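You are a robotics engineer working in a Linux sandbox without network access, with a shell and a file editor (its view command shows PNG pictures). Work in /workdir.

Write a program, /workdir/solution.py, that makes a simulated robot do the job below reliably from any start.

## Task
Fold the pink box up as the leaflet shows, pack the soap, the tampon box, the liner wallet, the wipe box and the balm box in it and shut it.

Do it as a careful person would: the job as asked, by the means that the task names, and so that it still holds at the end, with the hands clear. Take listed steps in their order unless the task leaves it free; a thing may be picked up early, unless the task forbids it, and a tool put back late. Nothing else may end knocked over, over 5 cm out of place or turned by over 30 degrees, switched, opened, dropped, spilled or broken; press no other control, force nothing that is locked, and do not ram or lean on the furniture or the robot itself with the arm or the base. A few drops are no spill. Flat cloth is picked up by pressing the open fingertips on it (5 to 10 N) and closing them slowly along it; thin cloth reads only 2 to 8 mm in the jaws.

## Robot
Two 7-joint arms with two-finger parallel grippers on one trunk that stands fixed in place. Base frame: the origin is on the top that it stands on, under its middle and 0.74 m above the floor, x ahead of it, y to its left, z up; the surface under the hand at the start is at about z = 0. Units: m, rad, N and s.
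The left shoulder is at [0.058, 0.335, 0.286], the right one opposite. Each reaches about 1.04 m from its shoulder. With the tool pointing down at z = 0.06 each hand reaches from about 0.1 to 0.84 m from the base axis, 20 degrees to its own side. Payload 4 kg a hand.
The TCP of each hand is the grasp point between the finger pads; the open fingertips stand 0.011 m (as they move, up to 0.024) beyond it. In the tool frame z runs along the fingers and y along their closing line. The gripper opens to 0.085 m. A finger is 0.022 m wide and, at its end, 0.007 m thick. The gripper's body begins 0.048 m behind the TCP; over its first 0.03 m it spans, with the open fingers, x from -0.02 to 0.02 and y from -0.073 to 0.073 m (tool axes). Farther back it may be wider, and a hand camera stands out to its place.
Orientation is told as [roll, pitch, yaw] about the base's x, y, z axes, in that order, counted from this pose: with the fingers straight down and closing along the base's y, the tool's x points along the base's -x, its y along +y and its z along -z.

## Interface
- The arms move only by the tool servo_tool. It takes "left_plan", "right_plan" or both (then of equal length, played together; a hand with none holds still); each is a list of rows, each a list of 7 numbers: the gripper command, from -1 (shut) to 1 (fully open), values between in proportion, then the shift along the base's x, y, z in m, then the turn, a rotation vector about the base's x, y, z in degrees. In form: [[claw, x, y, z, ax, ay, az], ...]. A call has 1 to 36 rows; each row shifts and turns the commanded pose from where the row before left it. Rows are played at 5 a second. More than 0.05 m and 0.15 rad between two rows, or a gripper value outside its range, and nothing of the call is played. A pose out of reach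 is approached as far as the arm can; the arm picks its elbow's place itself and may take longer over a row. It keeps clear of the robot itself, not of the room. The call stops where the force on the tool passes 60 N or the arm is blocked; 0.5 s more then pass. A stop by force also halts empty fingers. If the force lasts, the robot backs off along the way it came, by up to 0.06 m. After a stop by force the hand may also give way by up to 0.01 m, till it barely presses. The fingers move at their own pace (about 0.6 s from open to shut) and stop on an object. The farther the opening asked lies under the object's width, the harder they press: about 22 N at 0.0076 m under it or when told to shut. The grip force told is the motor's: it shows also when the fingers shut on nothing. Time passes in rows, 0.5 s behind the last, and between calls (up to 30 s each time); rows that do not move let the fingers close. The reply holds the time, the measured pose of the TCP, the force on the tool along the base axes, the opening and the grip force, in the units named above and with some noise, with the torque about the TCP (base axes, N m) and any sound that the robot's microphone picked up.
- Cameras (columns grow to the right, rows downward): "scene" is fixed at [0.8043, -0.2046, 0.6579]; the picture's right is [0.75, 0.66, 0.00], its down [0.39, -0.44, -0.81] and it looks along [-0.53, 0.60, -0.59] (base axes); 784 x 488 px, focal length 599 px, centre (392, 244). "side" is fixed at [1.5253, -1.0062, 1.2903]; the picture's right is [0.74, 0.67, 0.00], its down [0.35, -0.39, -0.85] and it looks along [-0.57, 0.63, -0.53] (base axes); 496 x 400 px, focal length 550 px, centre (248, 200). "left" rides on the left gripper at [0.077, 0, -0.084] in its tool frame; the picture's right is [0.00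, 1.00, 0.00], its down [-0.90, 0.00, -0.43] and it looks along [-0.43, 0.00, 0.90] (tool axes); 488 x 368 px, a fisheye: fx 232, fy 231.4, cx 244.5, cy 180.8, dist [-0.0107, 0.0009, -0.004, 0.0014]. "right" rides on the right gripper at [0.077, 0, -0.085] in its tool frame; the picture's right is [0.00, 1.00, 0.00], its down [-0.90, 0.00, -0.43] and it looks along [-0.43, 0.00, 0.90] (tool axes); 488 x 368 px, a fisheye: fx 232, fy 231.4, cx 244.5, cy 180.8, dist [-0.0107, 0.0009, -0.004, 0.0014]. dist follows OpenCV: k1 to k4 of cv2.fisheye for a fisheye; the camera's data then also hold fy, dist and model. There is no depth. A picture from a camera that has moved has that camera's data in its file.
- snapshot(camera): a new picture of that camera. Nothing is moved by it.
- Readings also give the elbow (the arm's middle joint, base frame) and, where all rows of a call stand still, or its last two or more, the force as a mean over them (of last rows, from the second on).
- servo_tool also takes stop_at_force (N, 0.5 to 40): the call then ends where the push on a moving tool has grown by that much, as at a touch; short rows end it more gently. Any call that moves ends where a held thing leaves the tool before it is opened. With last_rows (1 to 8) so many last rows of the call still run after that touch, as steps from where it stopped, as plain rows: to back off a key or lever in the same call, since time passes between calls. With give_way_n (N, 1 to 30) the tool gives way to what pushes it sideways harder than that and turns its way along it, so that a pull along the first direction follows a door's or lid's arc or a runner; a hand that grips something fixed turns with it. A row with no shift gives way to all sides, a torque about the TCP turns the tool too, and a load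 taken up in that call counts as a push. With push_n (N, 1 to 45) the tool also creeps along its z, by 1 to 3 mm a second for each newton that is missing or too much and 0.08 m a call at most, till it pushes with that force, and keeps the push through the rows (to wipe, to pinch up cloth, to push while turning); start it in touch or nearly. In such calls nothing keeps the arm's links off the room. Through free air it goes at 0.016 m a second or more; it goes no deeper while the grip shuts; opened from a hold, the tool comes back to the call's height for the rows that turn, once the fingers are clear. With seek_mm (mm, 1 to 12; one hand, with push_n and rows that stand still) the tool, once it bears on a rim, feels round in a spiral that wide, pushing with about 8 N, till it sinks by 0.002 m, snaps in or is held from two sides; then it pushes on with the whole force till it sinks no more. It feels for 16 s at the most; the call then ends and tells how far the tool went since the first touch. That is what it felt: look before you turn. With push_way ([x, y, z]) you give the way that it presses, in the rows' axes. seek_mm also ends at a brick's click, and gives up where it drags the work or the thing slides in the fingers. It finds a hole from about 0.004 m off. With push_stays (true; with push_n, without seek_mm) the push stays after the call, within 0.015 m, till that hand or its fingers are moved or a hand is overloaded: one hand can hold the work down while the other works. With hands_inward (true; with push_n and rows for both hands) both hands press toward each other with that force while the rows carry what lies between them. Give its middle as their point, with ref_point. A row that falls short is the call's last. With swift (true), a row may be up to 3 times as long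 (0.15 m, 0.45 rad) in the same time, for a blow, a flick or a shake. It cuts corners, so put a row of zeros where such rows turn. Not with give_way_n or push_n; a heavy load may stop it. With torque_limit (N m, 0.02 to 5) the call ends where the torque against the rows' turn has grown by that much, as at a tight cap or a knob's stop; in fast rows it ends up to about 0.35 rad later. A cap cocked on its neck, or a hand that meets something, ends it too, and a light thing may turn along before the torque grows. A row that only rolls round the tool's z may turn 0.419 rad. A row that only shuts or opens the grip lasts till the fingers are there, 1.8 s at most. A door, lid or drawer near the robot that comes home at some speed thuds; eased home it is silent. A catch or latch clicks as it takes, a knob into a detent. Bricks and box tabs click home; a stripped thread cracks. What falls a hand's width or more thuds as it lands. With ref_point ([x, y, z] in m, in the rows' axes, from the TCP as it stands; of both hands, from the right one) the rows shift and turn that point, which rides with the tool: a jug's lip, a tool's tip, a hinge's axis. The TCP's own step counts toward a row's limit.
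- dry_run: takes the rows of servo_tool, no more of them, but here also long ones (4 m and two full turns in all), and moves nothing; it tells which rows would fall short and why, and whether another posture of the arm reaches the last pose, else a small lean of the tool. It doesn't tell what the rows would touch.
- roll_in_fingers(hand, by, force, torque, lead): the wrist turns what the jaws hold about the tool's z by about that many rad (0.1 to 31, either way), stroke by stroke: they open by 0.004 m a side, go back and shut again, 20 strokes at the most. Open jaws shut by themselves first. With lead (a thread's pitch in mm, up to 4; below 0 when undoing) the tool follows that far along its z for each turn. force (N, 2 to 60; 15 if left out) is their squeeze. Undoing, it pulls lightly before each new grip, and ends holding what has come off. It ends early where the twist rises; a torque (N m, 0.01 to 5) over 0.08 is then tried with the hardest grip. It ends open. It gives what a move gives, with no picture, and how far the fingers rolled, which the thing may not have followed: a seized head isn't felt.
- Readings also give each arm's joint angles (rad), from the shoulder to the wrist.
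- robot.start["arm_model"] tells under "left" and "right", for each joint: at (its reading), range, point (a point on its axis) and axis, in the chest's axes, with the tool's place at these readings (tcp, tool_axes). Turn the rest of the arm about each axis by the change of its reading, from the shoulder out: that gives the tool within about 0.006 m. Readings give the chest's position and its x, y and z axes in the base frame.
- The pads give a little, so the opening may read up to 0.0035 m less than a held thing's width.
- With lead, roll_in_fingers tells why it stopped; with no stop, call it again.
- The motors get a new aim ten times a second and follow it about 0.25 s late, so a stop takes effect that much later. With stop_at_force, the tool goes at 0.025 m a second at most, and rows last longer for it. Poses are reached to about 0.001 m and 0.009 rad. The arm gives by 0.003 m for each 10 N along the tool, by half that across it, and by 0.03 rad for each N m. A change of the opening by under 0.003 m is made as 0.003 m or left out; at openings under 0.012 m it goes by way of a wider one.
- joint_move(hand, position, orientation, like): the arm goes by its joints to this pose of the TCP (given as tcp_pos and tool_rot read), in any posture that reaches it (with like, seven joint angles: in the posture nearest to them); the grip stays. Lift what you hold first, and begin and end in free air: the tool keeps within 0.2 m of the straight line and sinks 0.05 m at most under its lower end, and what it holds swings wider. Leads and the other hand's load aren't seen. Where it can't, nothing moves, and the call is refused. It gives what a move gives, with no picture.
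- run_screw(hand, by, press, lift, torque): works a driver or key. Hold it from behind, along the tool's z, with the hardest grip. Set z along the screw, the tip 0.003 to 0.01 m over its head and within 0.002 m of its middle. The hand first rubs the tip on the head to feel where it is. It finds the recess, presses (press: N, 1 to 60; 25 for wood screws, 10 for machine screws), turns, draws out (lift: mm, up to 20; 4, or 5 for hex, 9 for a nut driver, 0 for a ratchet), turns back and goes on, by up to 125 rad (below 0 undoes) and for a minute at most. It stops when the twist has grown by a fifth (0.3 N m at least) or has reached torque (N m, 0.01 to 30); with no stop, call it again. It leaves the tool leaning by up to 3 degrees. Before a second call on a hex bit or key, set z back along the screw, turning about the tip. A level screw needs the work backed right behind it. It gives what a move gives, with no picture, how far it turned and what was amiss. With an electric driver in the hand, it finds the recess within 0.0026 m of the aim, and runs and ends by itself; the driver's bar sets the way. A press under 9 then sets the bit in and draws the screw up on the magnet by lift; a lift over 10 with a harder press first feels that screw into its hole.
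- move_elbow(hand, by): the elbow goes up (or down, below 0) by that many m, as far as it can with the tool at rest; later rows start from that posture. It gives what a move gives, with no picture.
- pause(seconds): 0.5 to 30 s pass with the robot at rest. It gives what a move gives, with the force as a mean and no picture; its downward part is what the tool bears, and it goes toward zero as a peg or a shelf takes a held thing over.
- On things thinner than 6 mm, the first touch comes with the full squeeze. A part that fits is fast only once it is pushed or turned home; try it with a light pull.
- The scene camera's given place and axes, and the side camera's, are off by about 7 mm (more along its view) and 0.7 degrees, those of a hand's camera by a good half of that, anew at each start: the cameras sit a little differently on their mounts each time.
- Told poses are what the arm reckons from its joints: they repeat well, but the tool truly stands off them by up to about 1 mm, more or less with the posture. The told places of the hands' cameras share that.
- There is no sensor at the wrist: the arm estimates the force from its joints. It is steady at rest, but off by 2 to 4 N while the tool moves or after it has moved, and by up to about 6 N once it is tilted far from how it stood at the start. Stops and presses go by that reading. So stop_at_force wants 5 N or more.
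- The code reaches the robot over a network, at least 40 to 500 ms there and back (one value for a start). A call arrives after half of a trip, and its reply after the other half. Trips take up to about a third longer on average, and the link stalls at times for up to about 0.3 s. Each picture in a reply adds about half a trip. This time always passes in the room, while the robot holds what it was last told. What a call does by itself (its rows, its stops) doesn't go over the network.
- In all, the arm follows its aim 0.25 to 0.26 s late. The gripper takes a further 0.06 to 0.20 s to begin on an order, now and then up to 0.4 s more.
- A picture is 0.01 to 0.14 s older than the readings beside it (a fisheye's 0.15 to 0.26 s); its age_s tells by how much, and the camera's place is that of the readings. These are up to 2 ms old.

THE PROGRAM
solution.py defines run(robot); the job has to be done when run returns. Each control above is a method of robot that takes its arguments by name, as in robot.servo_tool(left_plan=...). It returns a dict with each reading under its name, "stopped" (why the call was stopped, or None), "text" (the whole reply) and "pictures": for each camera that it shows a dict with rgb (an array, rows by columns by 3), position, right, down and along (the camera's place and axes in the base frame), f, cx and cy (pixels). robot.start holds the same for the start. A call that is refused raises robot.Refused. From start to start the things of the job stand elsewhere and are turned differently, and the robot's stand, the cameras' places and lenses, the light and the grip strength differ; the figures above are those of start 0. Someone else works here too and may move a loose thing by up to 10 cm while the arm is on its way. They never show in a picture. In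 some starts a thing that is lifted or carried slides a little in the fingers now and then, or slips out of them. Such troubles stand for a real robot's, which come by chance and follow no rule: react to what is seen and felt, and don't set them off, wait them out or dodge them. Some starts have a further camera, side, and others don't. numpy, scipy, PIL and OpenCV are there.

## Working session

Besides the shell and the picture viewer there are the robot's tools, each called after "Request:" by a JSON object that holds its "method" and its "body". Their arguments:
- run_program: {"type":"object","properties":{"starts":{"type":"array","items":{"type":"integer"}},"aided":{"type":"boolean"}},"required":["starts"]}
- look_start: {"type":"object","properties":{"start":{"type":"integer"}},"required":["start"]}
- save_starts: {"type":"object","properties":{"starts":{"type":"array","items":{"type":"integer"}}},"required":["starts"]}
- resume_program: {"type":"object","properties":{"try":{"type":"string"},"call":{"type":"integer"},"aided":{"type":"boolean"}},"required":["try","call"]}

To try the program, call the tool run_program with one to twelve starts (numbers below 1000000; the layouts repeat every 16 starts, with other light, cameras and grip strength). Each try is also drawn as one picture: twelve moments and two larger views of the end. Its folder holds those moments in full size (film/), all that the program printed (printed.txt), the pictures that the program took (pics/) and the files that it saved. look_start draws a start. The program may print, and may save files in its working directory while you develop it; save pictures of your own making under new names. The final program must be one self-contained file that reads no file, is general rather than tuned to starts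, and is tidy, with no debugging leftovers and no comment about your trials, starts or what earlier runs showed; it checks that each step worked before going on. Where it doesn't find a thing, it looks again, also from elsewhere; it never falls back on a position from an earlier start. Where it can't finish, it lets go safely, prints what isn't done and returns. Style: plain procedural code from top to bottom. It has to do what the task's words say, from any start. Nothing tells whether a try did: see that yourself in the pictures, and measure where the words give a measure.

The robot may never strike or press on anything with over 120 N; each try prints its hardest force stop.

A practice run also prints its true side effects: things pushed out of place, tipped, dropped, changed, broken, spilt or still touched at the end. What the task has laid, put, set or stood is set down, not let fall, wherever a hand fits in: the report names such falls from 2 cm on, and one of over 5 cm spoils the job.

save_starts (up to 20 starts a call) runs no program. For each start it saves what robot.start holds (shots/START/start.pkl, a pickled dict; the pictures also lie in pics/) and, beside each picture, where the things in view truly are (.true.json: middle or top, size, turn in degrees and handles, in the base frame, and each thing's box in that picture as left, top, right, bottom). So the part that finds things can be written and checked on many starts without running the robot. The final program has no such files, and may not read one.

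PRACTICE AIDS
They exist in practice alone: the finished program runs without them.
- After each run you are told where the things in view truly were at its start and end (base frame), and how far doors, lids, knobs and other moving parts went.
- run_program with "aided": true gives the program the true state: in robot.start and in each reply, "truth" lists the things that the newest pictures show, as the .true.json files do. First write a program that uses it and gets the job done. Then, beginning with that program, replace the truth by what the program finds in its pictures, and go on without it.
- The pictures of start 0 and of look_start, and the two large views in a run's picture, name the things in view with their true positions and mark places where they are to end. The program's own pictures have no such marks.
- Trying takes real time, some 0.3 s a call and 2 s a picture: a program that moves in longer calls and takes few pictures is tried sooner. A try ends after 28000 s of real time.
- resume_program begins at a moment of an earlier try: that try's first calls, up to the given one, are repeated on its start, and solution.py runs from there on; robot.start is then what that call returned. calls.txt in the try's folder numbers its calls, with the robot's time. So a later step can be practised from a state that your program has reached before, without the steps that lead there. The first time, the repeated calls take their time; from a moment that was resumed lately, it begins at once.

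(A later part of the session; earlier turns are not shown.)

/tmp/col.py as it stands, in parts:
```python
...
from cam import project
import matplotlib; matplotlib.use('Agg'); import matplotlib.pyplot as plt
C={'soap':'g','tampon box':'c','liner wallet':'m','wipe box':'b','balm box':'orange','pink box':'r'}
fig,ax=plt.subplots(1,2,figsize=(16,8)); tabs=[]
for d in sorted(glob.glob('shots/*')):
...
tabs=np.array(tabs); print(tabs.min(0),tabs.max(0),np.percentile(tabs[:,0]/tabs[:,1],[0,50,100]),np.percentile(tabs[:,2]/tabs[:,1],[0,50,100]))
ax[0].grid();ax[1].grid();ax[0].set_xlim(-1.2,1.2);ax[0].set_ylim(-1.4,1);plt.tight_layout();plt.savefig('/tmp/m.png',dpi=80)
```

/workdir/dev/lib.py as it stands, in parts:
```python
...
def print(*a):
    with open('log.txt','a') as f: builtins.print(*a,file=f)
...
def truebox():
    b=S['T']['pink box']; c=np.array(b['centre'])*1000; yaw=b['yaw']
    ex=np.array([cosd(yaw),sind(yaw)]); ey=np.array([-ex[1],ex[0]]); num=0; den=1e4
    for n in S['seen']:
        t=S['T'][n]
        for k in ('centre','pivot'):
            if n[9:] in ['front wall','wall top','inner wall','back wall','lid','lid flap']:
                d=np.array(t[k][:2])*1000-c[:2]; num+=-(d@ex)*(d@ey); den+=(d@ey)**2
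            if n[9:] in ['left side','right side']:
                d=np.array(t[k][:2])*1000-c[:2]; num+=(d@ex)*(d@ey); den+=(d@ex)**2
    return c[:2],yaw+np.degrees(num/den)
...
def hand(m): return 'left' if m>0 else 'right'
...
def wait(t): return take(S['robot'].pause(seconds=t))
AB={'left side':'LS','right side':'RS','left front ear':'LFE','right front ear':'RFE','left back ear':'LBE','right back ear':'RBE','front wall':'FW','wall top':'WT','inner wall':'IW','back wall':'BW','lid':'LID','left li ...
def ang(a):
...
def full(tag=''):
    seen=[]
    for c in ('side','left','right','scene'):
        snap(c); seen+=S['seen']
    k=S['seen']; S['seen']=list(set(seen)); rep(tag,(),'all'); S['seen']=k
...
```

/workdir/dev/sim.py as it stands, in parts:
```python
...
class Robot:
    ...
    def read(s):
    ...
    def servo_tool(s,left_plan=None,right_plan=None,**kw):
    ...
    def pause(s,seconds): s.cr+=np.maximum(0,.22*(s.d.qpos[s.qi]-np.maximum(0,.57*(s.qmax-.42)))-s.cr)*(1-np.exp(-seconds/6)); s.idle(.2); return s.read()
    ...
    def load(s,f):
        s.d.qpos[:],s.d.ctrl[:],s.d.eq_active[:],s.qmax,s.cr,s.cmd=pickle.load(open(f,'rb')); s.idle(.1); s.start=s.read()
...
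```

View /tmp/m.png

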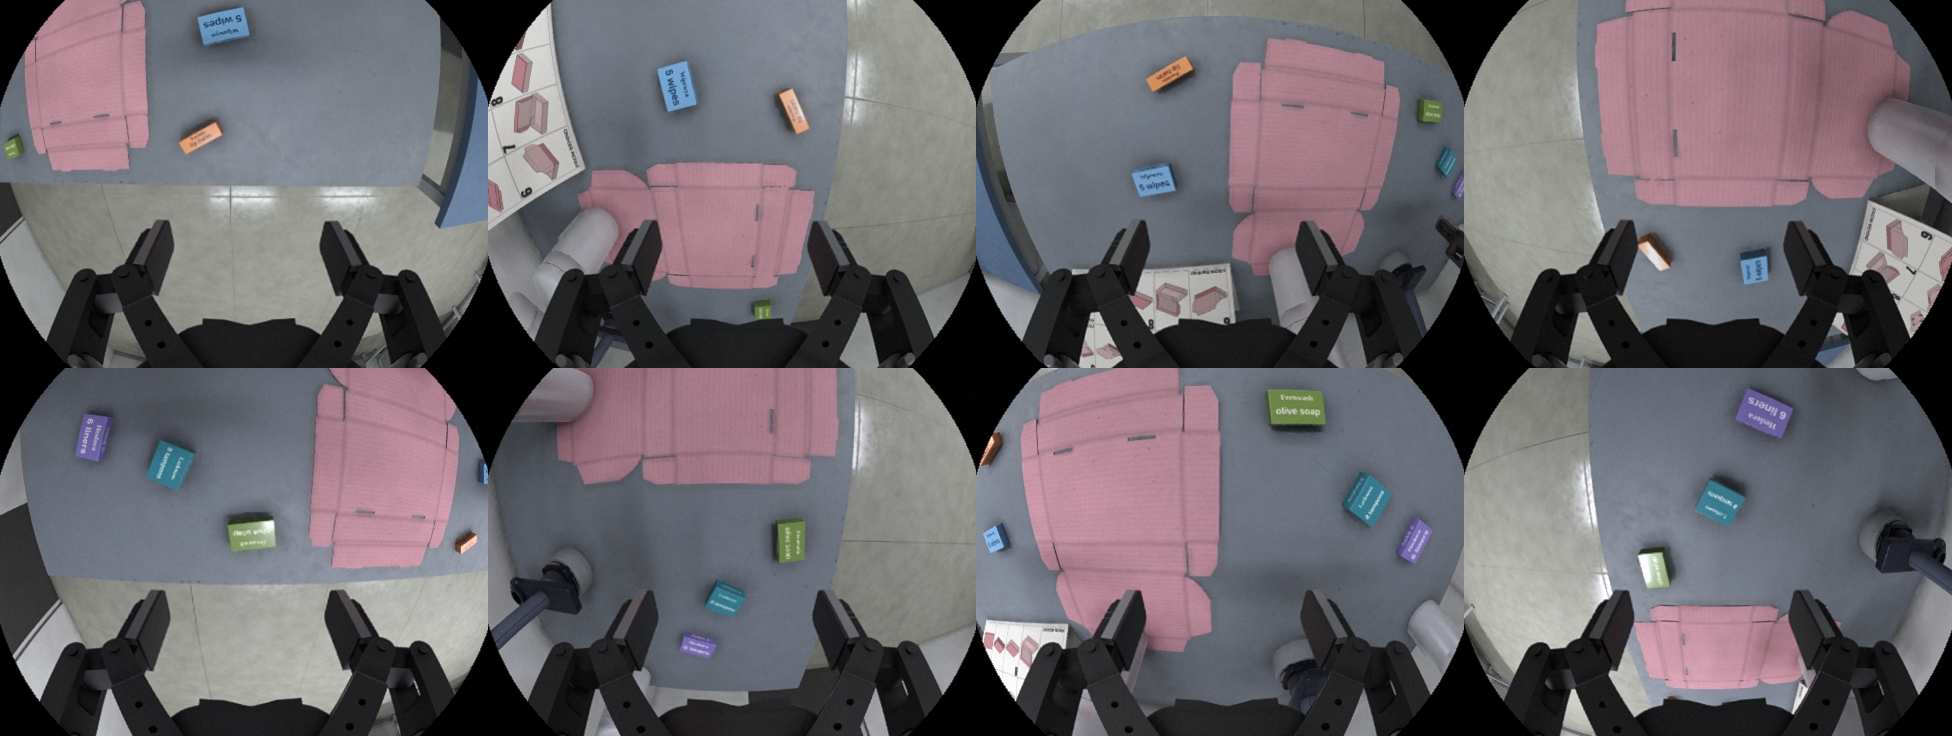

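```bash
cd /workdir; python3 - <<'E'
s=open('/tmp/col.py').read()
s=s.replace("import matplotlib; matplotlib.use('Agg'); import matplotlib.pyplot as plt","from collections import defaultdict; X=defaultdict(list)").replace("fig,ax=plt.subplots(1,2,figsize=(16,8)); ","")
import re
s=re.sub(r"ax\[0\].plot\(A.flat.*","X[k].append(np.c_[A.flat[i],B.flat[i],V.flat[i]])",s)
s=re.sub(r"ax\[0\].plot\(q.*","X['table'].append(np.c_[q[:,0]-q[:,1],q[:,2]-q[:,1],q.max(1)])",s)
s=re.sub(r"i=np.random.randint.*","sl=(slice(240,300,6),slice(185,305,6)); X['floor'].append(np.c_[A[sl].ravel(),B[sl].ravel(),V[sl].ravel()]); sl=(slice(350,366,2),slice(185,305,6)); X['grip'].append(np.c_[A[sl].ravel(),B[sl].ravel(),V[sl].ravel()])",s)
s=s[:s.index("ax[0].grid")]+'''
np.set_printoptions(precision=2,suppress=True)
for k,v in X.items():
    v=np.vstack(v); p=[2,10,50,90,98]; m=np.median(v,0); h0=np.degrees(np.arctan2(m[1],m[0])); H=(np.degrees(np.arctan2(v[:,1],v[:,0]))-h0+180)%360-180+h0
    print(k,m,'hue',np.percentile(H,p).round(),'sat',np.percentile(np.hypot(v[:,0],v[:,1]),p),'V',np.percentile(v[:,2],p))
'''
open('/tmp/col.py','w').write(s)
E
python3 /tmp/col.py; python3 - <<'E'
import pickle,numpy as np,glob
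a=[]
for d in glob.glob('/workdir/shots/*/start.pkl'):
    st=pickle.load(open(d,'rb')); m=st['arm_model']
    k=[k for k in st if 'chest' in k]
    if not a: print(k,list(st),list(m['left']), str(m['left'])[:700])
    a.append(1)
E
```

```text
[ 96.920525 103.20348  104.54994 ] [166.42886 169.22314 174.27013] [0.75213772 0.97438341 1.03548253] [0.94857478 1.01266885 1.19580698]
soap [-0.1  -0.51  0.21] hue [-103. -102. -100.  -95.  -69.] sat [0.07 0.28 0.52 0.67 0.71] V [-0.47 -0.1   0.21  0.52  0.69]
tampon box [-0.56  0.04  0.08] hue [174. 175. 176. 178. 181.] sat [0.19 0.29 0.56 0.69 0.73] V [-0.46 -0.21  0.08  0.29  0.46]
liner wallet [0.13 0.31 0.39] hue [56. 61. 67. 69. 71.] sat [0.15 0.18 0.33 0.42 0.44] V [-0.11  0.19  0.39  0.53  0.6 ]
wipe box [-0.25  0.15  0.42] hue [133. 143. 149. 154. 265.] sat [0.03 0.11 0.29 0.36 0.41] V [-0.34  0.13  0.42  0.61  0.73]
balm box [ 0.45 -0.46  0.43] hue [-53. -50. -46. -40. -37.] sat [0.28 0.42 0.65 0.74 0.8 ] V [-0.44  0.01  0.43  0.58  0.71]
pink box [0.33 0.01 0.48] hue [-1. -0.  2.  3.  4.] sat [0.31 0.32 0.33 0.34 0.35] V [0.3  0.37 0.48 0.59 0.64]
table [0.   0.   0.01] hue [-160. -114.    1.  138.  176.] sat [0.   0.   0.01 0.06 0.45] V [-0.31 -0.18  0.01  0.15  0.44]
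floor [ 0.05 -0.13  0.33] hue [-76. -74. -70. -67. -65.] sat [0.12 0.12 0.13 0.14 0.15] V [0.2  0.24 0.33 0.43 0.48]
grip [ 0.07 -0.05 -1.28] hue [-82. -63. -39. -21.  -8.] sat [0.05 0.07 0.09 0.12 0.14] V [-1.78 -1.49 -1.28 -1.17 -1.06]
['chest position', 'chest axes'] ['stopped', 'text', 'time_s', 'left_tcp_pos', 'left_tool_rot', 'left_ft_force', 'left_moment', 'left_grip_width', 'left_grip_force', 'left_joint angles', 'left_elbow', 'right_tcp_pos', 'right_tool_rot', 'right_ft_force', 'right_moment', 'right_grip_width', 'right_grip_force', 'right_joint angles', 'right_elbow', 'chest position', 'chest axes', 'pictures', 'arm_model'] ['at', 'range', 'point', 'axis', 'slides', 'tcp', 'tool_axes'] {'at': [-0.47613, 0.39828, 0.28641, 1.41756, -0.11327, 1.34006, -2.3733], 'range': [[-3.05433, 3.05433], [-2.19911, 2.19911], [-3.05433, 3.05433], [0.03491, 2.53073], [-3.05433, 3.05433], [-2.04204, 2.04204], [-3.05433, 3.05433]], 'point': [[0.06, 0.33, -0.1283], [0.0575, 0.3348, 0.0], [0.1271, 0.3778, 0.1939], [0.2039, 0.4106, 0.3872], [0.3544, 0.5467, 0.3391], [0.4288, 0.6182, 0.3151], [0.4292, 0.6182, 0.1476]], 'axis': [[0.0, 0.0, -1.0], [-0.4583, 0.8888, 0.0], [0.3447, 0.1778, 0.9217], [-0.6711, 0.7332, 0.1096], [0.7013, 0.6758, -0.227], [-0.694, 0.72, -0.0005], [0.0015, 0.0008, -1.0]], 'slides': [False, False, False, False, False, False, False], 'tcp': [0.4294, 0.6183, 0.0056], 'tool_ax
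```

```bash
mkdir -p /workdir/src; cd /workdir; cat > src/a_base.py <<'E'
"""Fold the letterbox carton, pack the five things in it and shut it.

Lengths are in mm and angles in degrees.

The box frame has its origin under the middle of the carton's floor, with Y
toward the lid. While the carton is worked on, its lid points at the robot, so
that X points to the robot's left.

A hand's pose is [x, y, z, heading, lean x, lean y, opening] in the base frame:
the place of the fingertips, the direction in which the hand's camera stands
out, the direction and angle by which the wrist leans, and the jaws' opening.

A hand is LEFT (1) or RIGHT (-1). Moves in the box frame are written for the
left hand, and are mirrored for the right one.
"""
import re

import cv2
import numpy as np
from scipy import ndimage
from scipy.spatial.transform import Rotation

LEFT, RIGHT = 1, -1
HANDS = (LEFT, RIGHT)
NAME = {LEFT: "left", RIGHT: "right"}
TOOL_DOWN = np.diag([-1.0, 1.0, -1.0])
UP = np.array([0, 0, 1.0, 0, 0, 0, 0])
OPEN = 85
HALF_FINGER = 11
OUTWARD, FRONT = 0, -90  # headings in the box frame

# Length, width across the jaws and height, in the order of packing.
SIZE = {"soap": (66, 42, 22), "tampon box": (50, 56, 26),
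        "liner wallet": (70, 50, 18), "wipe box": (66, 44, 20),
        "balm box": (66, 22, 22)}

# Hue, leeway of the hue and least saturation, against the grey of the table.
COLOUR = {"box": (0, 20, 0.18), "soap": (-100, 17, 0.22),
          "tampon box": (178, 13, 0.24), "liner wallet": (64, 20, 0.15),
          "wipe box": (144, 19, 0.14), "balm box": (-44, 16, 0.3)}

# What is known and what has been ordered; filled in by wake_up().
state = {}


# ---------------------------------------------------------------- geometry

def sin(angle):
    return np.sin(np.radians(angle))


def cos(angle):
    return np.cos(np.radians(angle))


def wrap(angle, period=360):
    return (angle + period / 2) % period - period / 2


def bearing(vector):
    return np.degrees(np.arctan2(vector[1], vector[0]))


def toward(angle):
    return np.array([cos(angle), sin(angle)])


def rotation(x, y, z):
    """Matrix of a rotation vector."""
    return cv2.Rodrigues(np.radians([x, y, z]))[0]


def turned(point, angle, about=(0, 0)):
    """A point of a plane, or an array of them, turned about another."""
    return (np.asarray(point) - about) @ rotation(0, 0, angle)[:2, :2].T + about


def to_base(point):
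    box = state["box"]
    return turned(point, box["yaw"]) + (box["x"], box["y"])


def to_box(point):
    box = state["box"]
    return turned(np.asarray(point) - (box["x"], box["y"]), -box["yaw"])


# ------------------------------------------------------------------ motion

def tool_axes(heading, lean_x, lean_y):
    return rotation(-lean_y, lean_x, 0) @ rotation(0, 0, heading + 180) @ TOOL_DOWN


def heading_and_lean(axes):
    up = -axes[:, 2]
    lean = toward(bearing(up)) * bearing((up[2], np.hypot(up[0], up[1])))
    return bearing(rotation(lean[1], -lean[0], 0) @ axes[:, 0]), lean


def tip_length(opening):
    """How far the fingertips stand beyond the TCP."""
    return np.sqrt(57.5 ** 2 - (opening / 2 - 5.6) ** 2) - 33.1


def tcp_of(pose):
    axes = tool_axes(*pose[3:6])
    return pose[:3] - axes[:, 2] * tip_length(pose[6]), axes


def reading(hand, name):
    return np.array(state["reply"][NAME[hand] + "_" + name])


def gap(hand):
    """The measured opening of the jaws."""
    return 1000 * float(reading(hand, "grip_width"))


def adopt_measured(hand, opening):
    """Take the hand's measured pose as the one from which the next rows start."""
    place = 1000 * reading(hand, "tcp_pos")
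    axes = Rotation.from_euler("xyz", reading(hand, "tool_rot")).as_matrix() @ TOOL_DOWN
    heading, lean = heading_and_lean(axes)
    wound = (bearing(place - state["shoulder"][hand])
             - hand * np.degrees(reading(hand, "joint angles")[6]))
    state["aim"][hand] = place, axes
    state["pose"][hand] = np.r_[place + axes[:, 2] * tip_length(opening),
                                wound + wrap(heading - wound), lean, opening]


def pose(hand, point, heading=OUTWARD, out=0, back=0, opening=0, edge=0):
    """The pose with the fingertips at a point of the box frame.

    The wrist leans outward by `out` and toward the lid by `back`. With `edge`,
    the point is at the fingers' edge under the camera (1) or the far one (-1).
    """
    tip = point - edge * HALF_FINGER * tool_axes(heading, out, back)[:, 0]
    yaw = state["box"]["yaw"]
    return np.r_[to_base((hand * tip[0], tip[1])), tip[2],
                 yaw - 90 + hand * (heading + 90), turned((hand * out, back), yaw), opening]


def here(hand, z=None, opening=None):
    """The hand's last pose, at another height or with another opening."""
    now = state["pose"][hand].copy()
    now[2] = now[2] if z is None else z
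    now[6] = now[6] if opening is None else opening
    return now


def move(hand, path, other=None, speed=220):
    """Queue a pose or a list of poses for a hand, and likewise for the other hand."""
    paths = {h: np.atleast_2d(np.array(here(h) if p is None else p, float))
             for h, p in ((hand, path), (-hand, other))}
    for i in range(max(len(p) for p in paths.values())):
        start = np.array([here(h) for h in HANDS])
        end = np.array([paths[h][min(i, len(paths[h]) - 1)] for h in HANDS])
        step = end - start
        shift = np.linalg.norm(step[:, :3], axis=1)
        turn = abs(step[:, 3]) + np.linalg.norm(step[:, 4:6], axis=1)
        jaws = abs(step[:, 6])
        rows = int(np.ceil(max(1, *(5 * shift / speed), *(turn / 8.4),
                               *((shift + 0.45 * turn + 0.3 * jaws) / 49),
                               *(jaws / 2 / min(speed / 5, 15))) - 1e-6))
        state["queue"] += [start + step * (k + 1) / rows for k in range(rows)]
        state["pose"] = dict(zip(HANDS, end))


def move_both(path_of, speed=220):
    """Queue a move that the two hands make as mirror images."""
    move(LEFT, path_of(LEFT), path_of(RIGHT), speed)


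def rows_for(hand, poses):
    rows = []
    for target in poses:
        (place, axes), (new_place, new_axes) = state["aim"][hand], tcp_of(target)
        state["aim"][hand] = new_place, new_axes
        turn = np.degrees(Rotation.from_matrix(new_axes @ axes.T).as_rotvec())
        claw = np.clip(2 * target[6] / OPEN - 1, -1, 1)
        rows.append(np.r_[claw, (new_place - place) / 1000, turn].tolist())
    return rows


def note(reply):
    state["reply"] = reply
    state["heard"] += str(reply.get("heard") or "")
    return reply


def play(carrying=False):
    """Play the queued moves; False if they were cut short.

    Card that springs off the fingers is told as a lost load, so that stop
    counts only while something is being carried.
    """
    queue, state["queue"] = state["queue"], []
    while queue:
        plans = {NAME[h] + "_plan": rows_for(h, [row[i] for row in queue[:36]])
                 for i, h in enumerate(HANDS)}
        reply = note(state["robot"].servo_tool(**plans))
        stop = reply["stopped"] or ""
        if not stop and "hand out of reach" not in reply["text"]:
            queue = queue[36:]
            continue
        row = re.search(r"row (\d+)", stop)
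        done = max(0, min(int(row.group(1)) - 2 if row else 35, len(queue) - 1))
        end = dict(state["pose"])
        for h, last in zip(HANDS, queue[done]):
            adopt_measured(h, last[6])
        if carrying or "left the tool" not in stop:
            return False
        move(LEFT, *queue[done])
        queue, state["queue"], state["pose"] = state["queue"] + queue[done + 1:], [], end
    return True


def wait(seconds):
    note(state["robot"].pause(seconds=seconds))


def rise(z):
    """Queue a move of both hands straight up to at least that height."""
    move_both(lambda h: here(h, z=max(z, here(h)[2])))


E
cat > src/b_vision.py <<'E'
# ------------------------------------------------------------------ shapes

def dense(corners, spacing):
    """Points along a polygon's outline, anticlockwise."""
    corners = np.array(corners, float)
    if cv2.contourArea(corners.astype(np.float32), True) < 0:
        corners = corners[::-1]
    return np.vstack([np.linspace(a, b, 1 + int(np.linalg.norm(b - a) / spacing), endpoint=False)
                      for a, b in zip(corners, np.roll(corners, -1, axis=0))])


def carton_panels():
    """For each panel: the one it hangs on, a point and the axis of its crease, its outline."""
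    def whole(*half):
        return list(half) + [(-x, y) for x, y in half[::-1]]

    panels = {
        "floor": (None, (0, 74), (-1, 0), whole((111.5, -74), (111.5, 74))),
        "front wall": ("floor", (0, -74), (-1, 0), whole((113, -74), (113, -119))),
        "wall top": ("front wall", (0, -119), (-1, 0), whole((108.5, -119), (108.5, -126))),
        "inner wall": ("wall top", (0, -126), (-1, 0),
                       whole((108.5, -126), (106.5, -169.5), (78, -169.5), (78, -172.5),
                             (44, -172.5), (44, -169.5))),
        "back wall": (None, (0, 74), (1, 0), whole((113, 74), (113, 119))),
        "lid": ("back wall", (0, 119), (1, 0), whole((107.1, 119), (107.1, 257))),
        "flap": ("lid", (0, 257), (1, 0), whole((104, 257), (104, 282), (98, 294))),
    }
    side = np.array([(111.5, -70.8), (156.8, -70.8), (156.8, 70.8), (111.5, 70.8)])
    front_ear = np.array([(114.3, -70.8), (155, -70.8), (155, -108), (145, -129.5),
                          (114.3, -129.5)])
    back_ear = np.array([(114.3, 70.8), (155, 70.8), (155, 101), (145, 122), (114.3, 122)])
    wing = np.array([(107.1, 124), (113, 125), (119, 127.5), (125, 133), (131, 140),
                     (137, 149), (143.5, 163), (143.5, 237), (107.1, 252)])
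    for s in HANDS:
        panels["side", s] = ("floor", (111.5 * s, 0), (0, -s), side * (s, 1))
        panels["front ear", s] = (("side", s), (0, -70.8), (-1, 0), front_ear * (s, 1))
        panels["back ear", s] = (("side", s), (0, 70.8), (1, 0), back_ear * (s, 1))
        panels["wing", s] = ("lid", (107.1 * s, 0), (0, -s), wing * (s, 1))
    return {name: (parent, np.r_[point, 0], np.r_[axis, 0],
                   np.pad(dense(outline, 6), ((0, 0), (0, 1))))
            for name, (parent, point, axis, outline) in panels.items()}


PANELS = carton_panels()


def carton_faces(box):
    """Both faces of each panel; `box` holds x, y, yaw and the angles of the creases."""
    frames = {None: (rotation(0, 0, box["yaw"]), np.array([box["x"], box["y"], 1.5]))}
    faces = []
    for name, (parent, point, axis, outline) in PANELS.items():
        turn, shift = frames[parent]
        folded = turn @ rotation(*(axis * box.get(name, 0.0)))
        frames[name] = folded, shift + (turn - folded) @ point
        middle = outline @ folded.T + frames[name][1]
        faces += [middle + 1.5 * folded[:, 2], middle[::-1] - 1.5 * folded[:, 2]]
    return faces


def thing_faces(thing):
    """The six faces of a thing; it holds x, y, yaw, its size as it lies and its bottom's z."""
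    top = np.pad(dense([(-1, -1), (1, -1), (1, 1), (-1, 1)], 0.15), ((0, 0), (0, 1)),
                 constant_values=1)
    cube = [np.roll(face, k, axis=1) for face in (top, -top[::-1]) for k in range(3)]
    turn = rotation(0, 0, thing["yaw"])
    return [((face + (0, 0, 1)) * thing["size"] / 2) @ turn.T
            + (thing["x"], thing["y"], thing["z"]) for face in cube]


def faces_of(body):
    return carton_faces(body) if body["name"] == "box" else thing_faces(body)


# ------------------------------------------------------------------ vision

def camera_frame(view, mount=None):
    """Place and axes of a view's camera, corrected for how it sits on its mount."""
    mount = state["mount"][view["hand"]] if mount is None else mount
    axes = np.column_stack([view["right"], view["down"], view["along"]])
    return 1000 * np.array(view["position"]) + axes @ mount[:3], axes @ rotation(*mount[3:])


def distorted(view, angle):
    return angle * np.polyval(np.r_[np.array(view["dist"])[::-1], 1], np.minimum(angle, 1.4) ** 2)


def project(view, points, mount=None):
    place, axes = camera_frame(view, mount)
    ray = (points - place) @ axes
    radius = np.hypot(ray[:, 0], ray[:, 1]) + 1e-9
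    scale = distorted(view, np.arctan2(radius, ray[:, 2])) / radius
    return ray[:, :2] * scale[:, None] * (view["f"], view["fy"]) + (view["cx"], view["cy"])


def sample(image, pixels, outside=0):
    return ndimage.map_coordinates(image, pixels.T[::-1], cval=outside,
                                   order=int(image.dtype == np.float32))


def table_grid(z, step):
    """Points over all of the table that matters, as an array of rows along x."""
    x, y = np.meshgrid(np.arange(-40, 660, step), np.arange(-440, 840, step))
    return np.dstack([x, y, np.full(x.shape, z)]).astype(float)


def log_colours(view):
    return np.log(cv2.GaussianBlur(view["rgb"].astype(np.float32), (0, 0), 0.7) + 4)


def table_grey(views):
    """The table's colour in a camera: the commonest one that is not pink."""
    points = table_grid(0, 10).reshape(-1, 3)
    points = points[(abs(points[:, 0] - 280) < 160) & (abs(points[:, 1] - 180) < 500)]
    seen = np.vstack([np.column_stack([sample(plane, project(view, points))
                                       for plane in cv2.split(log_colours(view))])
                      for view in views])
    seen = seen[(seen[:, 1] > np.log(55)) & (seen[:, 0] - seen[:, 1] < 0.14)]
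    green = np.median(seen[:, 1])
    return (np.median(seen - seen[:, 1:2], axis=0) + green).astype(np.float32)


def segment(view):
    """Add to a view a mask for each colour, and one of what the hands or glare hide."""
    colours = log_colours(view) - state["grey"][view["hand"]]
    tint = colours[..., 0] - colours[..., 1], colours[..., 2] - colours[..., 1]
    hue, saturation, light = bearing(tint), np.hypot(*tint), colours.max(axis=2)
    view["masks"] = {}
    for name, (middle, leeway, least) in COLOUR.items():
        mask = (abs(wrap(hue - middle)) < leeway) & (saturation > least) & (light > -1)
        if name != "box":
            mask = ndimage.binary_fill_holes(mask)
        mask = cv2.morphologyEx(mask.astype(np.uint8), cv2.MORPH_OPEN, np.ones((3, 3)))
        view["masks"][name] = cv2.morphologyEx(mask, cv2.MORPH_CLOSE, np.ones((5, 5))) > 0
    plain = ~np.any(list(view["masks"].values()), axis=0)
    dark = ndimage.binary_opening(plain & (light < -0.8), np.ones((7, 7)))
    view["glare"] = ndimage.binary_opening(plain & (light > 0.5), np.ones((3, 3)))
    view["hidden"] = ndimage.binary_dilation(dark, iterations=4, border_value=1)
    return view


def snapshot(hand):
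    play()
    reply = state["robot"].snapshot(camera=NAME[hand])
    return dict(reply["pictures"][NAME[hand]], hand=hand)


def picture(hand):
    return segment(snapshot(hand))


def unseen(view, name):
    """Where a view cannot tell whether that body is there."""
    if name == "box":
        covers = np.any([view["masks"][thing] for thing in SIZE], axis=0)
    else:
        covers = view["glare"]
    return view["hidden"] | (cv2.dilate(covers.astype(np.uint8), np.ones((5, 5))) > 0)


def draw(view, faces, zoom=1):
    """The silhouette of the faces, and their outlines in pixels (None if turned away)."""
    pixels = np.split(project(view, np.vstack(faces)), np.cumsum([len(f) for f in faces])[:-1])
    outlines = [p if cv2.contourArea(p.astype(np.float32), True) < 0 else None for p in pixels]
    image = np.zeros(np.multiply(view["rgb"].shape[:2], zoom), np.uint8)
    for outline in outlines:
        if outline is not None:
            cv2.fillPoly(image, [np.round(outline * zoom * 8).astype(np.int32)], 1, shift=3)
    return image, outlines


def overlaps(views, bodies):
    """For each guess at one body, how well its silhouette covers its colour (0 to 1)."""
    name = bodies[0]["name"]
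    shapes = [faces_of(body) for body in bodies]
    both, either = np.zeros(len(bodies)), np.ones(len(bodies))
    for view in views:
        drawn = [draw(view, faces)[0] > 0 for faces in shapes]
        near = cv2.dilate(np.any(drawn, axis=0).astype(np.uint8), np.ones((31, 31))) > 0
        counts = near & ~unseen(view, name)
        mask = view["masks"][name] & counts
        both += [np.count_nonzero(image & mask) for image in drawn]
        either += [np.count_nonzero(image & counts | mask) for image in drawn]
    return both / either


def best_of(views, body, changes):
    """The body with that one of the changes which suits the views best."""
    bodies = [{**body, **change} for change in changes]
    return bodies[int(np.argmax(overlaps(views, bodies)))]


def edge_distance(view, name):
    """Signed distance from the edge of a colour, and its two slopes."""
    mask = view["masks"][name].astype(np.uint8)
    outside, inside = (cv2.distanceTransform(m, cv2.DIST_L2, cv2.DIST_MASK_PRECISE).clip(0, 999)
                       for m in (1 - mask, mask))
    distance = cv2.GaussianBlur(outside - inside + mask - np.float32(0.5), (0, 0), 1)
    return [distance, *np.gradient(distance)[::-1]]


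def match_edges(view, body, field, reach):
    """Pair the points of a body's silhouette with the seen edge.

    Gives their numbers, their outward normals and the pixels where they belong.
    """
    faces = faces_of(body)
    image, outlines = draw(view, faces, zoom=4)
    starts = np.cumsum([0] + [len(face) for face in faces])
    shown = [(start, outline) for start, outline in zip(starts, outlines) if outline is not None]
    numbers = np.concatenate([start + np.arange(len(outline)) for start, outline in shown])
    pixels = np.vstack([outline for _, outline in shown])
    along = np.vstack([np.roll(o, -1, axis=0) - np.roll(o, 1, axis=0) for _, o in shown])
    normals = along[:, ::-1] * (-1, 1) / (np.linalg.norm(along, axis=1)[:, None] + 1e-9)
    distance, *slope = (sample(plane, pixels, 999) for plane in field)
    slope = np.column_stack(slope)
    targets = pixels - distance[:, None] * slope
    blind = unseen(view, body["name"])
    good = (abs(distance) < reach) & (np.sum(slope * normals, axis=1) > 0.75)
    good &= ~sample(blind, pixels, 1) & ~sample(blind, targets, 1)
    for beyond in (0.45, 2, 4):
        good &= sample(image, 4 * (pixels + beyond * normals), 1) == 0
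    return numbers[good], normals[good], targets[good]


def fit(views, body, leeway, calibrate=False):
    """Adjust the entries of a body named in `leeway` till its outline lies on the seen one.

    With `calibrate`, the mounts of the two cameras are adjusted along with it.
    """
    keys = list(leeway)
    spread = np.r_[list(leeway.values()), 0.7, [4, 4, 4, 0.4, 0.4, 0.4] * 2 * calibrate]
    first = np.r_[[body[key] for key in keys], 0.0,
                  np.ravel([state["mount"][h] for h in HANDS if calibrate])]
    fields = [edge_distance(view, body["name"]) for view in views]

    def unpack(values):
        mounts = dict(zip(HANDS, values[-12:].reshape(2, 6))) if calibrate else state["mount"]
        return {**body, **dict(zip(keys, values))}, values[len(keys)], mounts

    def misses(values, pairs):
        guess, halo, mounts = unpack(values)
        points = np.vstack(faces_of(guess))
        return halo + np.concatenate([
            np.sum((project(view, points[numbers], mounts[view["hand"]]) - targets) * normals, 1)
            for view, (numbers, normals, targets) in zip(views, pairs)])

    values = first
    for reach in (24, 24, 16, 12, 8, 6, 4, 3, 3, 3):
        pairs = [match_edges(view, unpack(values)[0], field, reach)
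                 for view, field in zip(views, fields)]
        miss = misses(values, pairs)
        slopes = np.column_stack([(misses(values + 0.01 * step, pairs) - miss) / 0.01
                                  for step in np.diag(spread)])
        weighted = slopes.T / ((reach / 4) ** 2 + miss ** 2)
        values = values - spread * np.linalg.solve(weighted @ slopes + np.eye(len(spread)),
                                                   weighted @ miss + (values - first) / spread)
        state["mount"] = unpack(values)[2]
    body = unpack(values)[0]
    return {**body, "match": overlaps(views, [body])[0]}


def seen_from_above(views, name, grid):
    """For each grid point: 1 where the views show that colour, -1 where they show another."""
    points = grid.reshape(-1, 3)
    votes = np.array([sample(((2 * view["masks"][name] - 1) * ~unseen(view, name)).astype(np.int8),
                             project(view, points)) for view in views])
    mean = votes.sum(axis=0) / np.maximum(1, abs(votes).sum(axis=0))
    return mean.reshape(grid.shape[:2]).astype(np.float32)


def rough_place(views, body, z, yaws):
    """The body put where its footprint best covers its colour, anywhere on the table."""
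    step = 4
    grid = table_grid(z, step)
    evidence = seen_from_above(views, body["name"], grid)
    found = []
    for yaw in yaws:
        faces = faces_of({**body, "x": 0, "y": 0, "yaw": yaw})
        half = int(abs(np.vstack(faces)[:, :2]).max() / step) + 6
        footprint = np.zeros((2 * half + 1, 2 * half + 1), np.float32)
        for face in faces:
            cv2.fillPoly(footprint, [np.round(face[:, :2] / step + half).astype(np.int32)], 1)
        rim = cv2.dilate(footprint, np.ones((11, 11))) - cv2.dilate(footprint, np.ones((5, 5)))
        score = cv2.filter2D(evidence, -1, footprint / footprint.sum() - 0.7 * rim / rim.sum(),
                             borderType=cv2.BORDER_CONSTANT)
        x, y, _ = grid.reshape(-1, 3)[np.argmax(score)]
        found.append({**body, "x": x, "y": y, "yaw": yaw, "match": score.max()})
    return max(found, key=lambda guess: guess["match"])


PLACE = {"x": 20, "y": 20, "yaw": 10}


def find_thing(views, name):
    """Where and how a thing lies, or None if the views do not show it."""
    grid = table_grid(15, 4)
    patches, count = ndimage.label(seen_from_above(views, name, grid) > 0)
    areas = 16 * np.bincount(patches.ravel(), minlength=count + 2)[1:]
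    areas[areas > 14000] = 0
    if areas.max() < 350:
        return None
    x, y, _ = grid[patches == np.argmax(areas) + 1].mean(axis=0)
    on_card = np.all(abs(to_box((x, y))) < (111, 80))
    a, b, c = SIZE[name]
    found = []
    for size in dict.fromkeys([(a, b, c), (a, c, b), (b, c, a)]):
        thing = {"name": name, "x": x, "y": y, "z": 3 * on_card, "size": size}
        thing = best_of(views, thing, [{"yaw": yaw} for yaw in range(0, 180, 10)])
        for turn in (0, 90):
            found.append(fit(views, {**thing, "yaw": thing["yaw"] + turn}, PLACE))
        if max(guess["match"] for guess in found) > 0.88:
            break
    return max(found, key=lambda guess: guess["match"] + 0.04 * (guess["size"] == SIZE[name]))


E
cat > /tmp/v1.py <<'E'
import pickle,sys,time
exec(open('/workdir/src/a_base.py').read()+open('/workdir/src/b_vision.py').read())
np.set_printoptions(precision=2,suppress=True)
def overlay(v,bodies):
    im=cv2.resize(v['rgb'][:,:,::-1],None,fx=2,fy=2); im[cv2.resize(v['hidden'].astype(np.uint8),None,fx=2,fy=2)>0]//=2
    for b in bodies:
        for o in draw(v,faces_of(b))[1]:
            if o is not None: cv2.polylines(im,[np.round((o*2+.5)*8).astype(np.int32)],True,(0,255,0),1,cv2.LINE_AA,3)
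    return im
RES=[]
for s in sys.argv[1:]:
    D,T=pickle.load(open(f'/workdir/runs/028_start{s}/survey.pkl','rb')); t=time.time()
    views=[dict(p,hand=1 if h=='left' else -1) for h,p in D]
    state['mount']={h:np.zeros(6) for h in HANDS}
    state['grey']={h:table_grey([v for v in views if v['hand']==h]) for h in HANDS}
    views=[segment(v) for v in views]
    b=rough_place(views,{'name':'box'},3,range(-180,180,6)); print('rough',b)
    b=fit(views,b,PLACE,True); state['box']=b; print(s,np.array([b['x'],b['y'],b['yaw'],b['match']]),T['pink box']['centre'],T['pink box']['yaw'],state['mount'],time.time()-t)
    B=[b]
    for n in SIZE:
        th=find_thing(views,n); B.append(th); c=np.array(T[n]['centre'])*1000; off=90*(n[0]=='t')
        E=[]
        for v in views:
            u=find_thing([v],n)
            if u and np.linalg.norm(v['position']*1000-c)<420: E.append('(%.1f %.1f %.0f m%.2f h%d)'%(u['x']-c[0],u['y']-c[1],wrap(u['yaw']-T[n]['yaw']-off,180),u['match'],u['size'][2]))
        print('  ',n,np.array([th['x']-c[0],th['y']-c[1],wrap(th['yaw']-T[n]['yaw']-off,180),th['match']]),th['size'][2],*E)
    print(time.time()-t)
    for v in views:
        f=edge_distance(v,'box'); nb,nr,tg=match_edges(v,b,f,6); P=np.vstack(faces_of(b))[nb]; e=((tg-project(v,P))*nr).sum(1)*np.linalg.norm(P-v['position']*1000,axis=1)/232
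        RES+=[(*np.round(to_box(p[:2]),1),x) for p,x in zip(P,e)]
cv2.imwrite('/tmp/m.png',np.hstack([overlay(views[i],B) for i in (5,6)]))
R={}
for x,y,e in RES: R.setdefault((round(y),round(abs(x))),[]).append(e)
print(np.median([r[2] for r in RES]),[(k[::-1],round(float(np.median(v)),1)) for k,v in sorted(R.items()) if abs(np.median(v))>.9 and len(v)>2])
E
python3 /tmp/v1.py 1 14 25
```

```text
rough {'name': 'box', 'x': np.float64(232.0), 'y': np.float64(264.0), 'yaw': 72, 'match': np.float32(1.2661757)}
1 [226.83 264.04  71.62   0.94] [0.227, 0.264, 0.002] 71.0 {1: array([-0.84,  1.1 , -2.2 , -0.17, -0.02,  0.12]), -1: array([-2.59,  1.43,  2.03, -0.08, -0.15, -0.31])} 1.3761284351348877
   soap [ 1.52 -0.33 -0.27  0.93] 22 (1.6 -0.9 0 m0.95 h22) (1.4 -0.4 0 m0.97 h22) (0.8 1.4 -2 m0.88 h22)
   tampon box [ 0.29 -0.9  -0.52  0.82] 26 (-1.6 4.2 -90 m0.91 h26) (-0.2 -1.1 -0 m0.92 h26) (-0.1 -0.9 0 m0.59 h26) (-0.6 -0.1 0 m0.95 h26)
   liner wallet [ 0.98 -0.29 -0.39  0.95] 18 (0.7 -0.2 -1 m0.93 h18) (0.8 -1.0 0 m0.96 h18) (0.5 -0.7 -0 m0.98 h18) (0.3 1.4 -0 m0.95 h18)
   wipe box [-1.7   2.9   0.05  0.93] 20 (-1.7 1.8 -1 m0.95 h20) (-2.0 1.6 0 m0.97 h20) (-1.8 2.4 1 m0.96 h20) (-1.9 4.2 -0 m0.96 h20)
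   balm box [-2.21  2.61 -0.24  0.87] 22 (-2.1 2.4 -0 m0.90 h22) (-1.8 2.6 -1 m0.90 h22)
7.915682554244995
rough {'name': 'box', 'x': np.float64(296.0), 'y': np.float64(232.0), 'yaw': -90, 'match': np.float32(1.5885109)}
14 [295.55 230.44 -88.11   0.98] [0.294, 0.231, 0.002] -88.0 {1: array([ 2.72,  5.82,  1.  ,  0.12, -0.14,  0.12]), -1: array([-2.57, -0.61, -5.7 , -0.13,  0.05, -0.02])} 1.8408842086791992
   soap [ 0.54 -1.51 -0.2   0.94] 22 (-0.1 -1.2 -0 m0.95 h22) (0.3 -2.1 -0 m0.96 h22) (0.5 -1.9 -0 m0.98 h22) (1.2 0.8 -0 m0.92 h22)
   tampon box [ 0.4  -1.46  0.1   0.93] 26 (-0.4 -1.4 -0 m0.95 h26) (0.3 -2.7 0 m0.95 h26) (0.7 -0.1 -0 m0.93 h26)
   liner wallet [ 1.29 -2.85  0.5   0.94] 18 (1.1 -3.0 1 m0.93 h18) (1.0 -3.5 0 m0.97 h18) (2.3 -1.3 2 m0.97 h18)
   wipe box [1.11 0.54 1.22 0.93] 20 (0.7 -0.7 -0 m0.96 h20) (0.5 -0.2 0 m0.96 h20) (0.6 1.2 1 m0.94 h20)
   balm box [ 1.64  0.62 -1.45  0.88] 22 (1.1 0.3 0 m0.93 h22) (2.5 0.0 -0 m0.92 h22) (1.2 1.0 -1 m0.88 h22) (1.6 1.9 -1 m0.84 h22)
7.058857440948486
rough {'name': 'box', 'x': np.float64(316.0), 'y': np.float64(312.0), 'yaw': 90, 'match': np.float32(1.5034459)}
25 [316.03 310.18  89.42   0.96] [0.316, 0.311, 0.002] 90.0 {1: array([-0.33,  0.35, -6.1 ,  0.14, -0.08, -0.16]), -1: array([-0.91,  0.16,  1.96,  0.28, -0.01,  0.25])} 1.2551722526550293
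   soap [-0.61 -2.18 -0.7   0.94] 22 (0.6 -2.3 1 m0.92 h22) (-0.8 -1.9 -1 m0.96 h22) (-0.9 -2.3 -0 m0.98 h22) (-0.9 -0.8 -2 m0.76 h22)
   tampon box [-1.19 -1.02  0.34  0.94] 26 (-0.8 -1.5 0 m0.95 h26) (-1.7 -1.6 1 m0.94 h26) (-1.8 -1.6 0 m0.97 h26) (-1.1 0.1 1 m0.93 h26)
   liner wallet [-1.93 -0.43  0.33  0.95] 18 (-1.6 0.3 0 m0.97 h18) (-1.7 -0.7 0 m0.96 h18)
   wipe box [ 0.74 -0.24 -0.08  0.94] 20 (0.6 -0.0 -1 m0.95 h20) (0.4 -1.6 0 m0.96 h20) (0.3 0.2 -1 m0.96 h20) (1.7 0.6 -1 m0.93 h20)
   balm box [ 0.81 -1.69 -0.84  0.86] 22 (1.1 -1.6 1 m0.92 h22) (1.0 -2.3 1 m0.86 h22) (0.8 -0.6 -2 m0.95 h22) (1.2 -2.4 -1 m0.70 h22)
6.483531475067139
0.6315825795276304 [((38, -170), 1.0), ((44, -170), 1.8), ((78, -170), 1.9), ((84, -170), 1.0), ((106, -170), -1.4), ((108, -131), 1.3), ((124, -130), 1.0), ((130, -130), 1.1), ((135, -130), 1.1), ((108, -126), 4.0), ((150, -119), 0.9), ((152, -113), 1.0), ((152, 106), 1.0), ((150, 112), 1.0), ((119, 122), 2.6), ((124, 122), 1.9), ((130, 122), 1.6), ((135, 122), 1.3), ((140, 122), 1.0), ((122, 130), 1.2), ((144, 169), 1.1), ((144, 174), 1.4), ((144, 180), 1.2), ((144, 186), 1.2), ((144, 192), 1.2), ((144, 197), 1.3), ((144, 203), 1.2), ((144, 208), 1.2), ((144, 214), 1.2), ((144, 220), 1.1), ((144, 226), 1.2), ((144, 231), 1.0), ((107, 251), 1.9), ((104, 267), -2.6), ((104, 272), -4.0), ((104, 277), -5.1), ((104, 282), -7.2), ((102, 286), -6.6), ((100, 290), -6.3), ((9, 294), 1.1), ((15, 294), 1.3), ((21, 294), 1.2), ((27, 294), 1.1), ((33, 294), 1.0), ((39, 294), 1.4), ((44, 294), 1.4), ((50, 294), 1.2), ((56, 294), 1.0), ((74, 294), 1.1), ((92, 294), -1.1), ((98, 294), -5.0)]
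```

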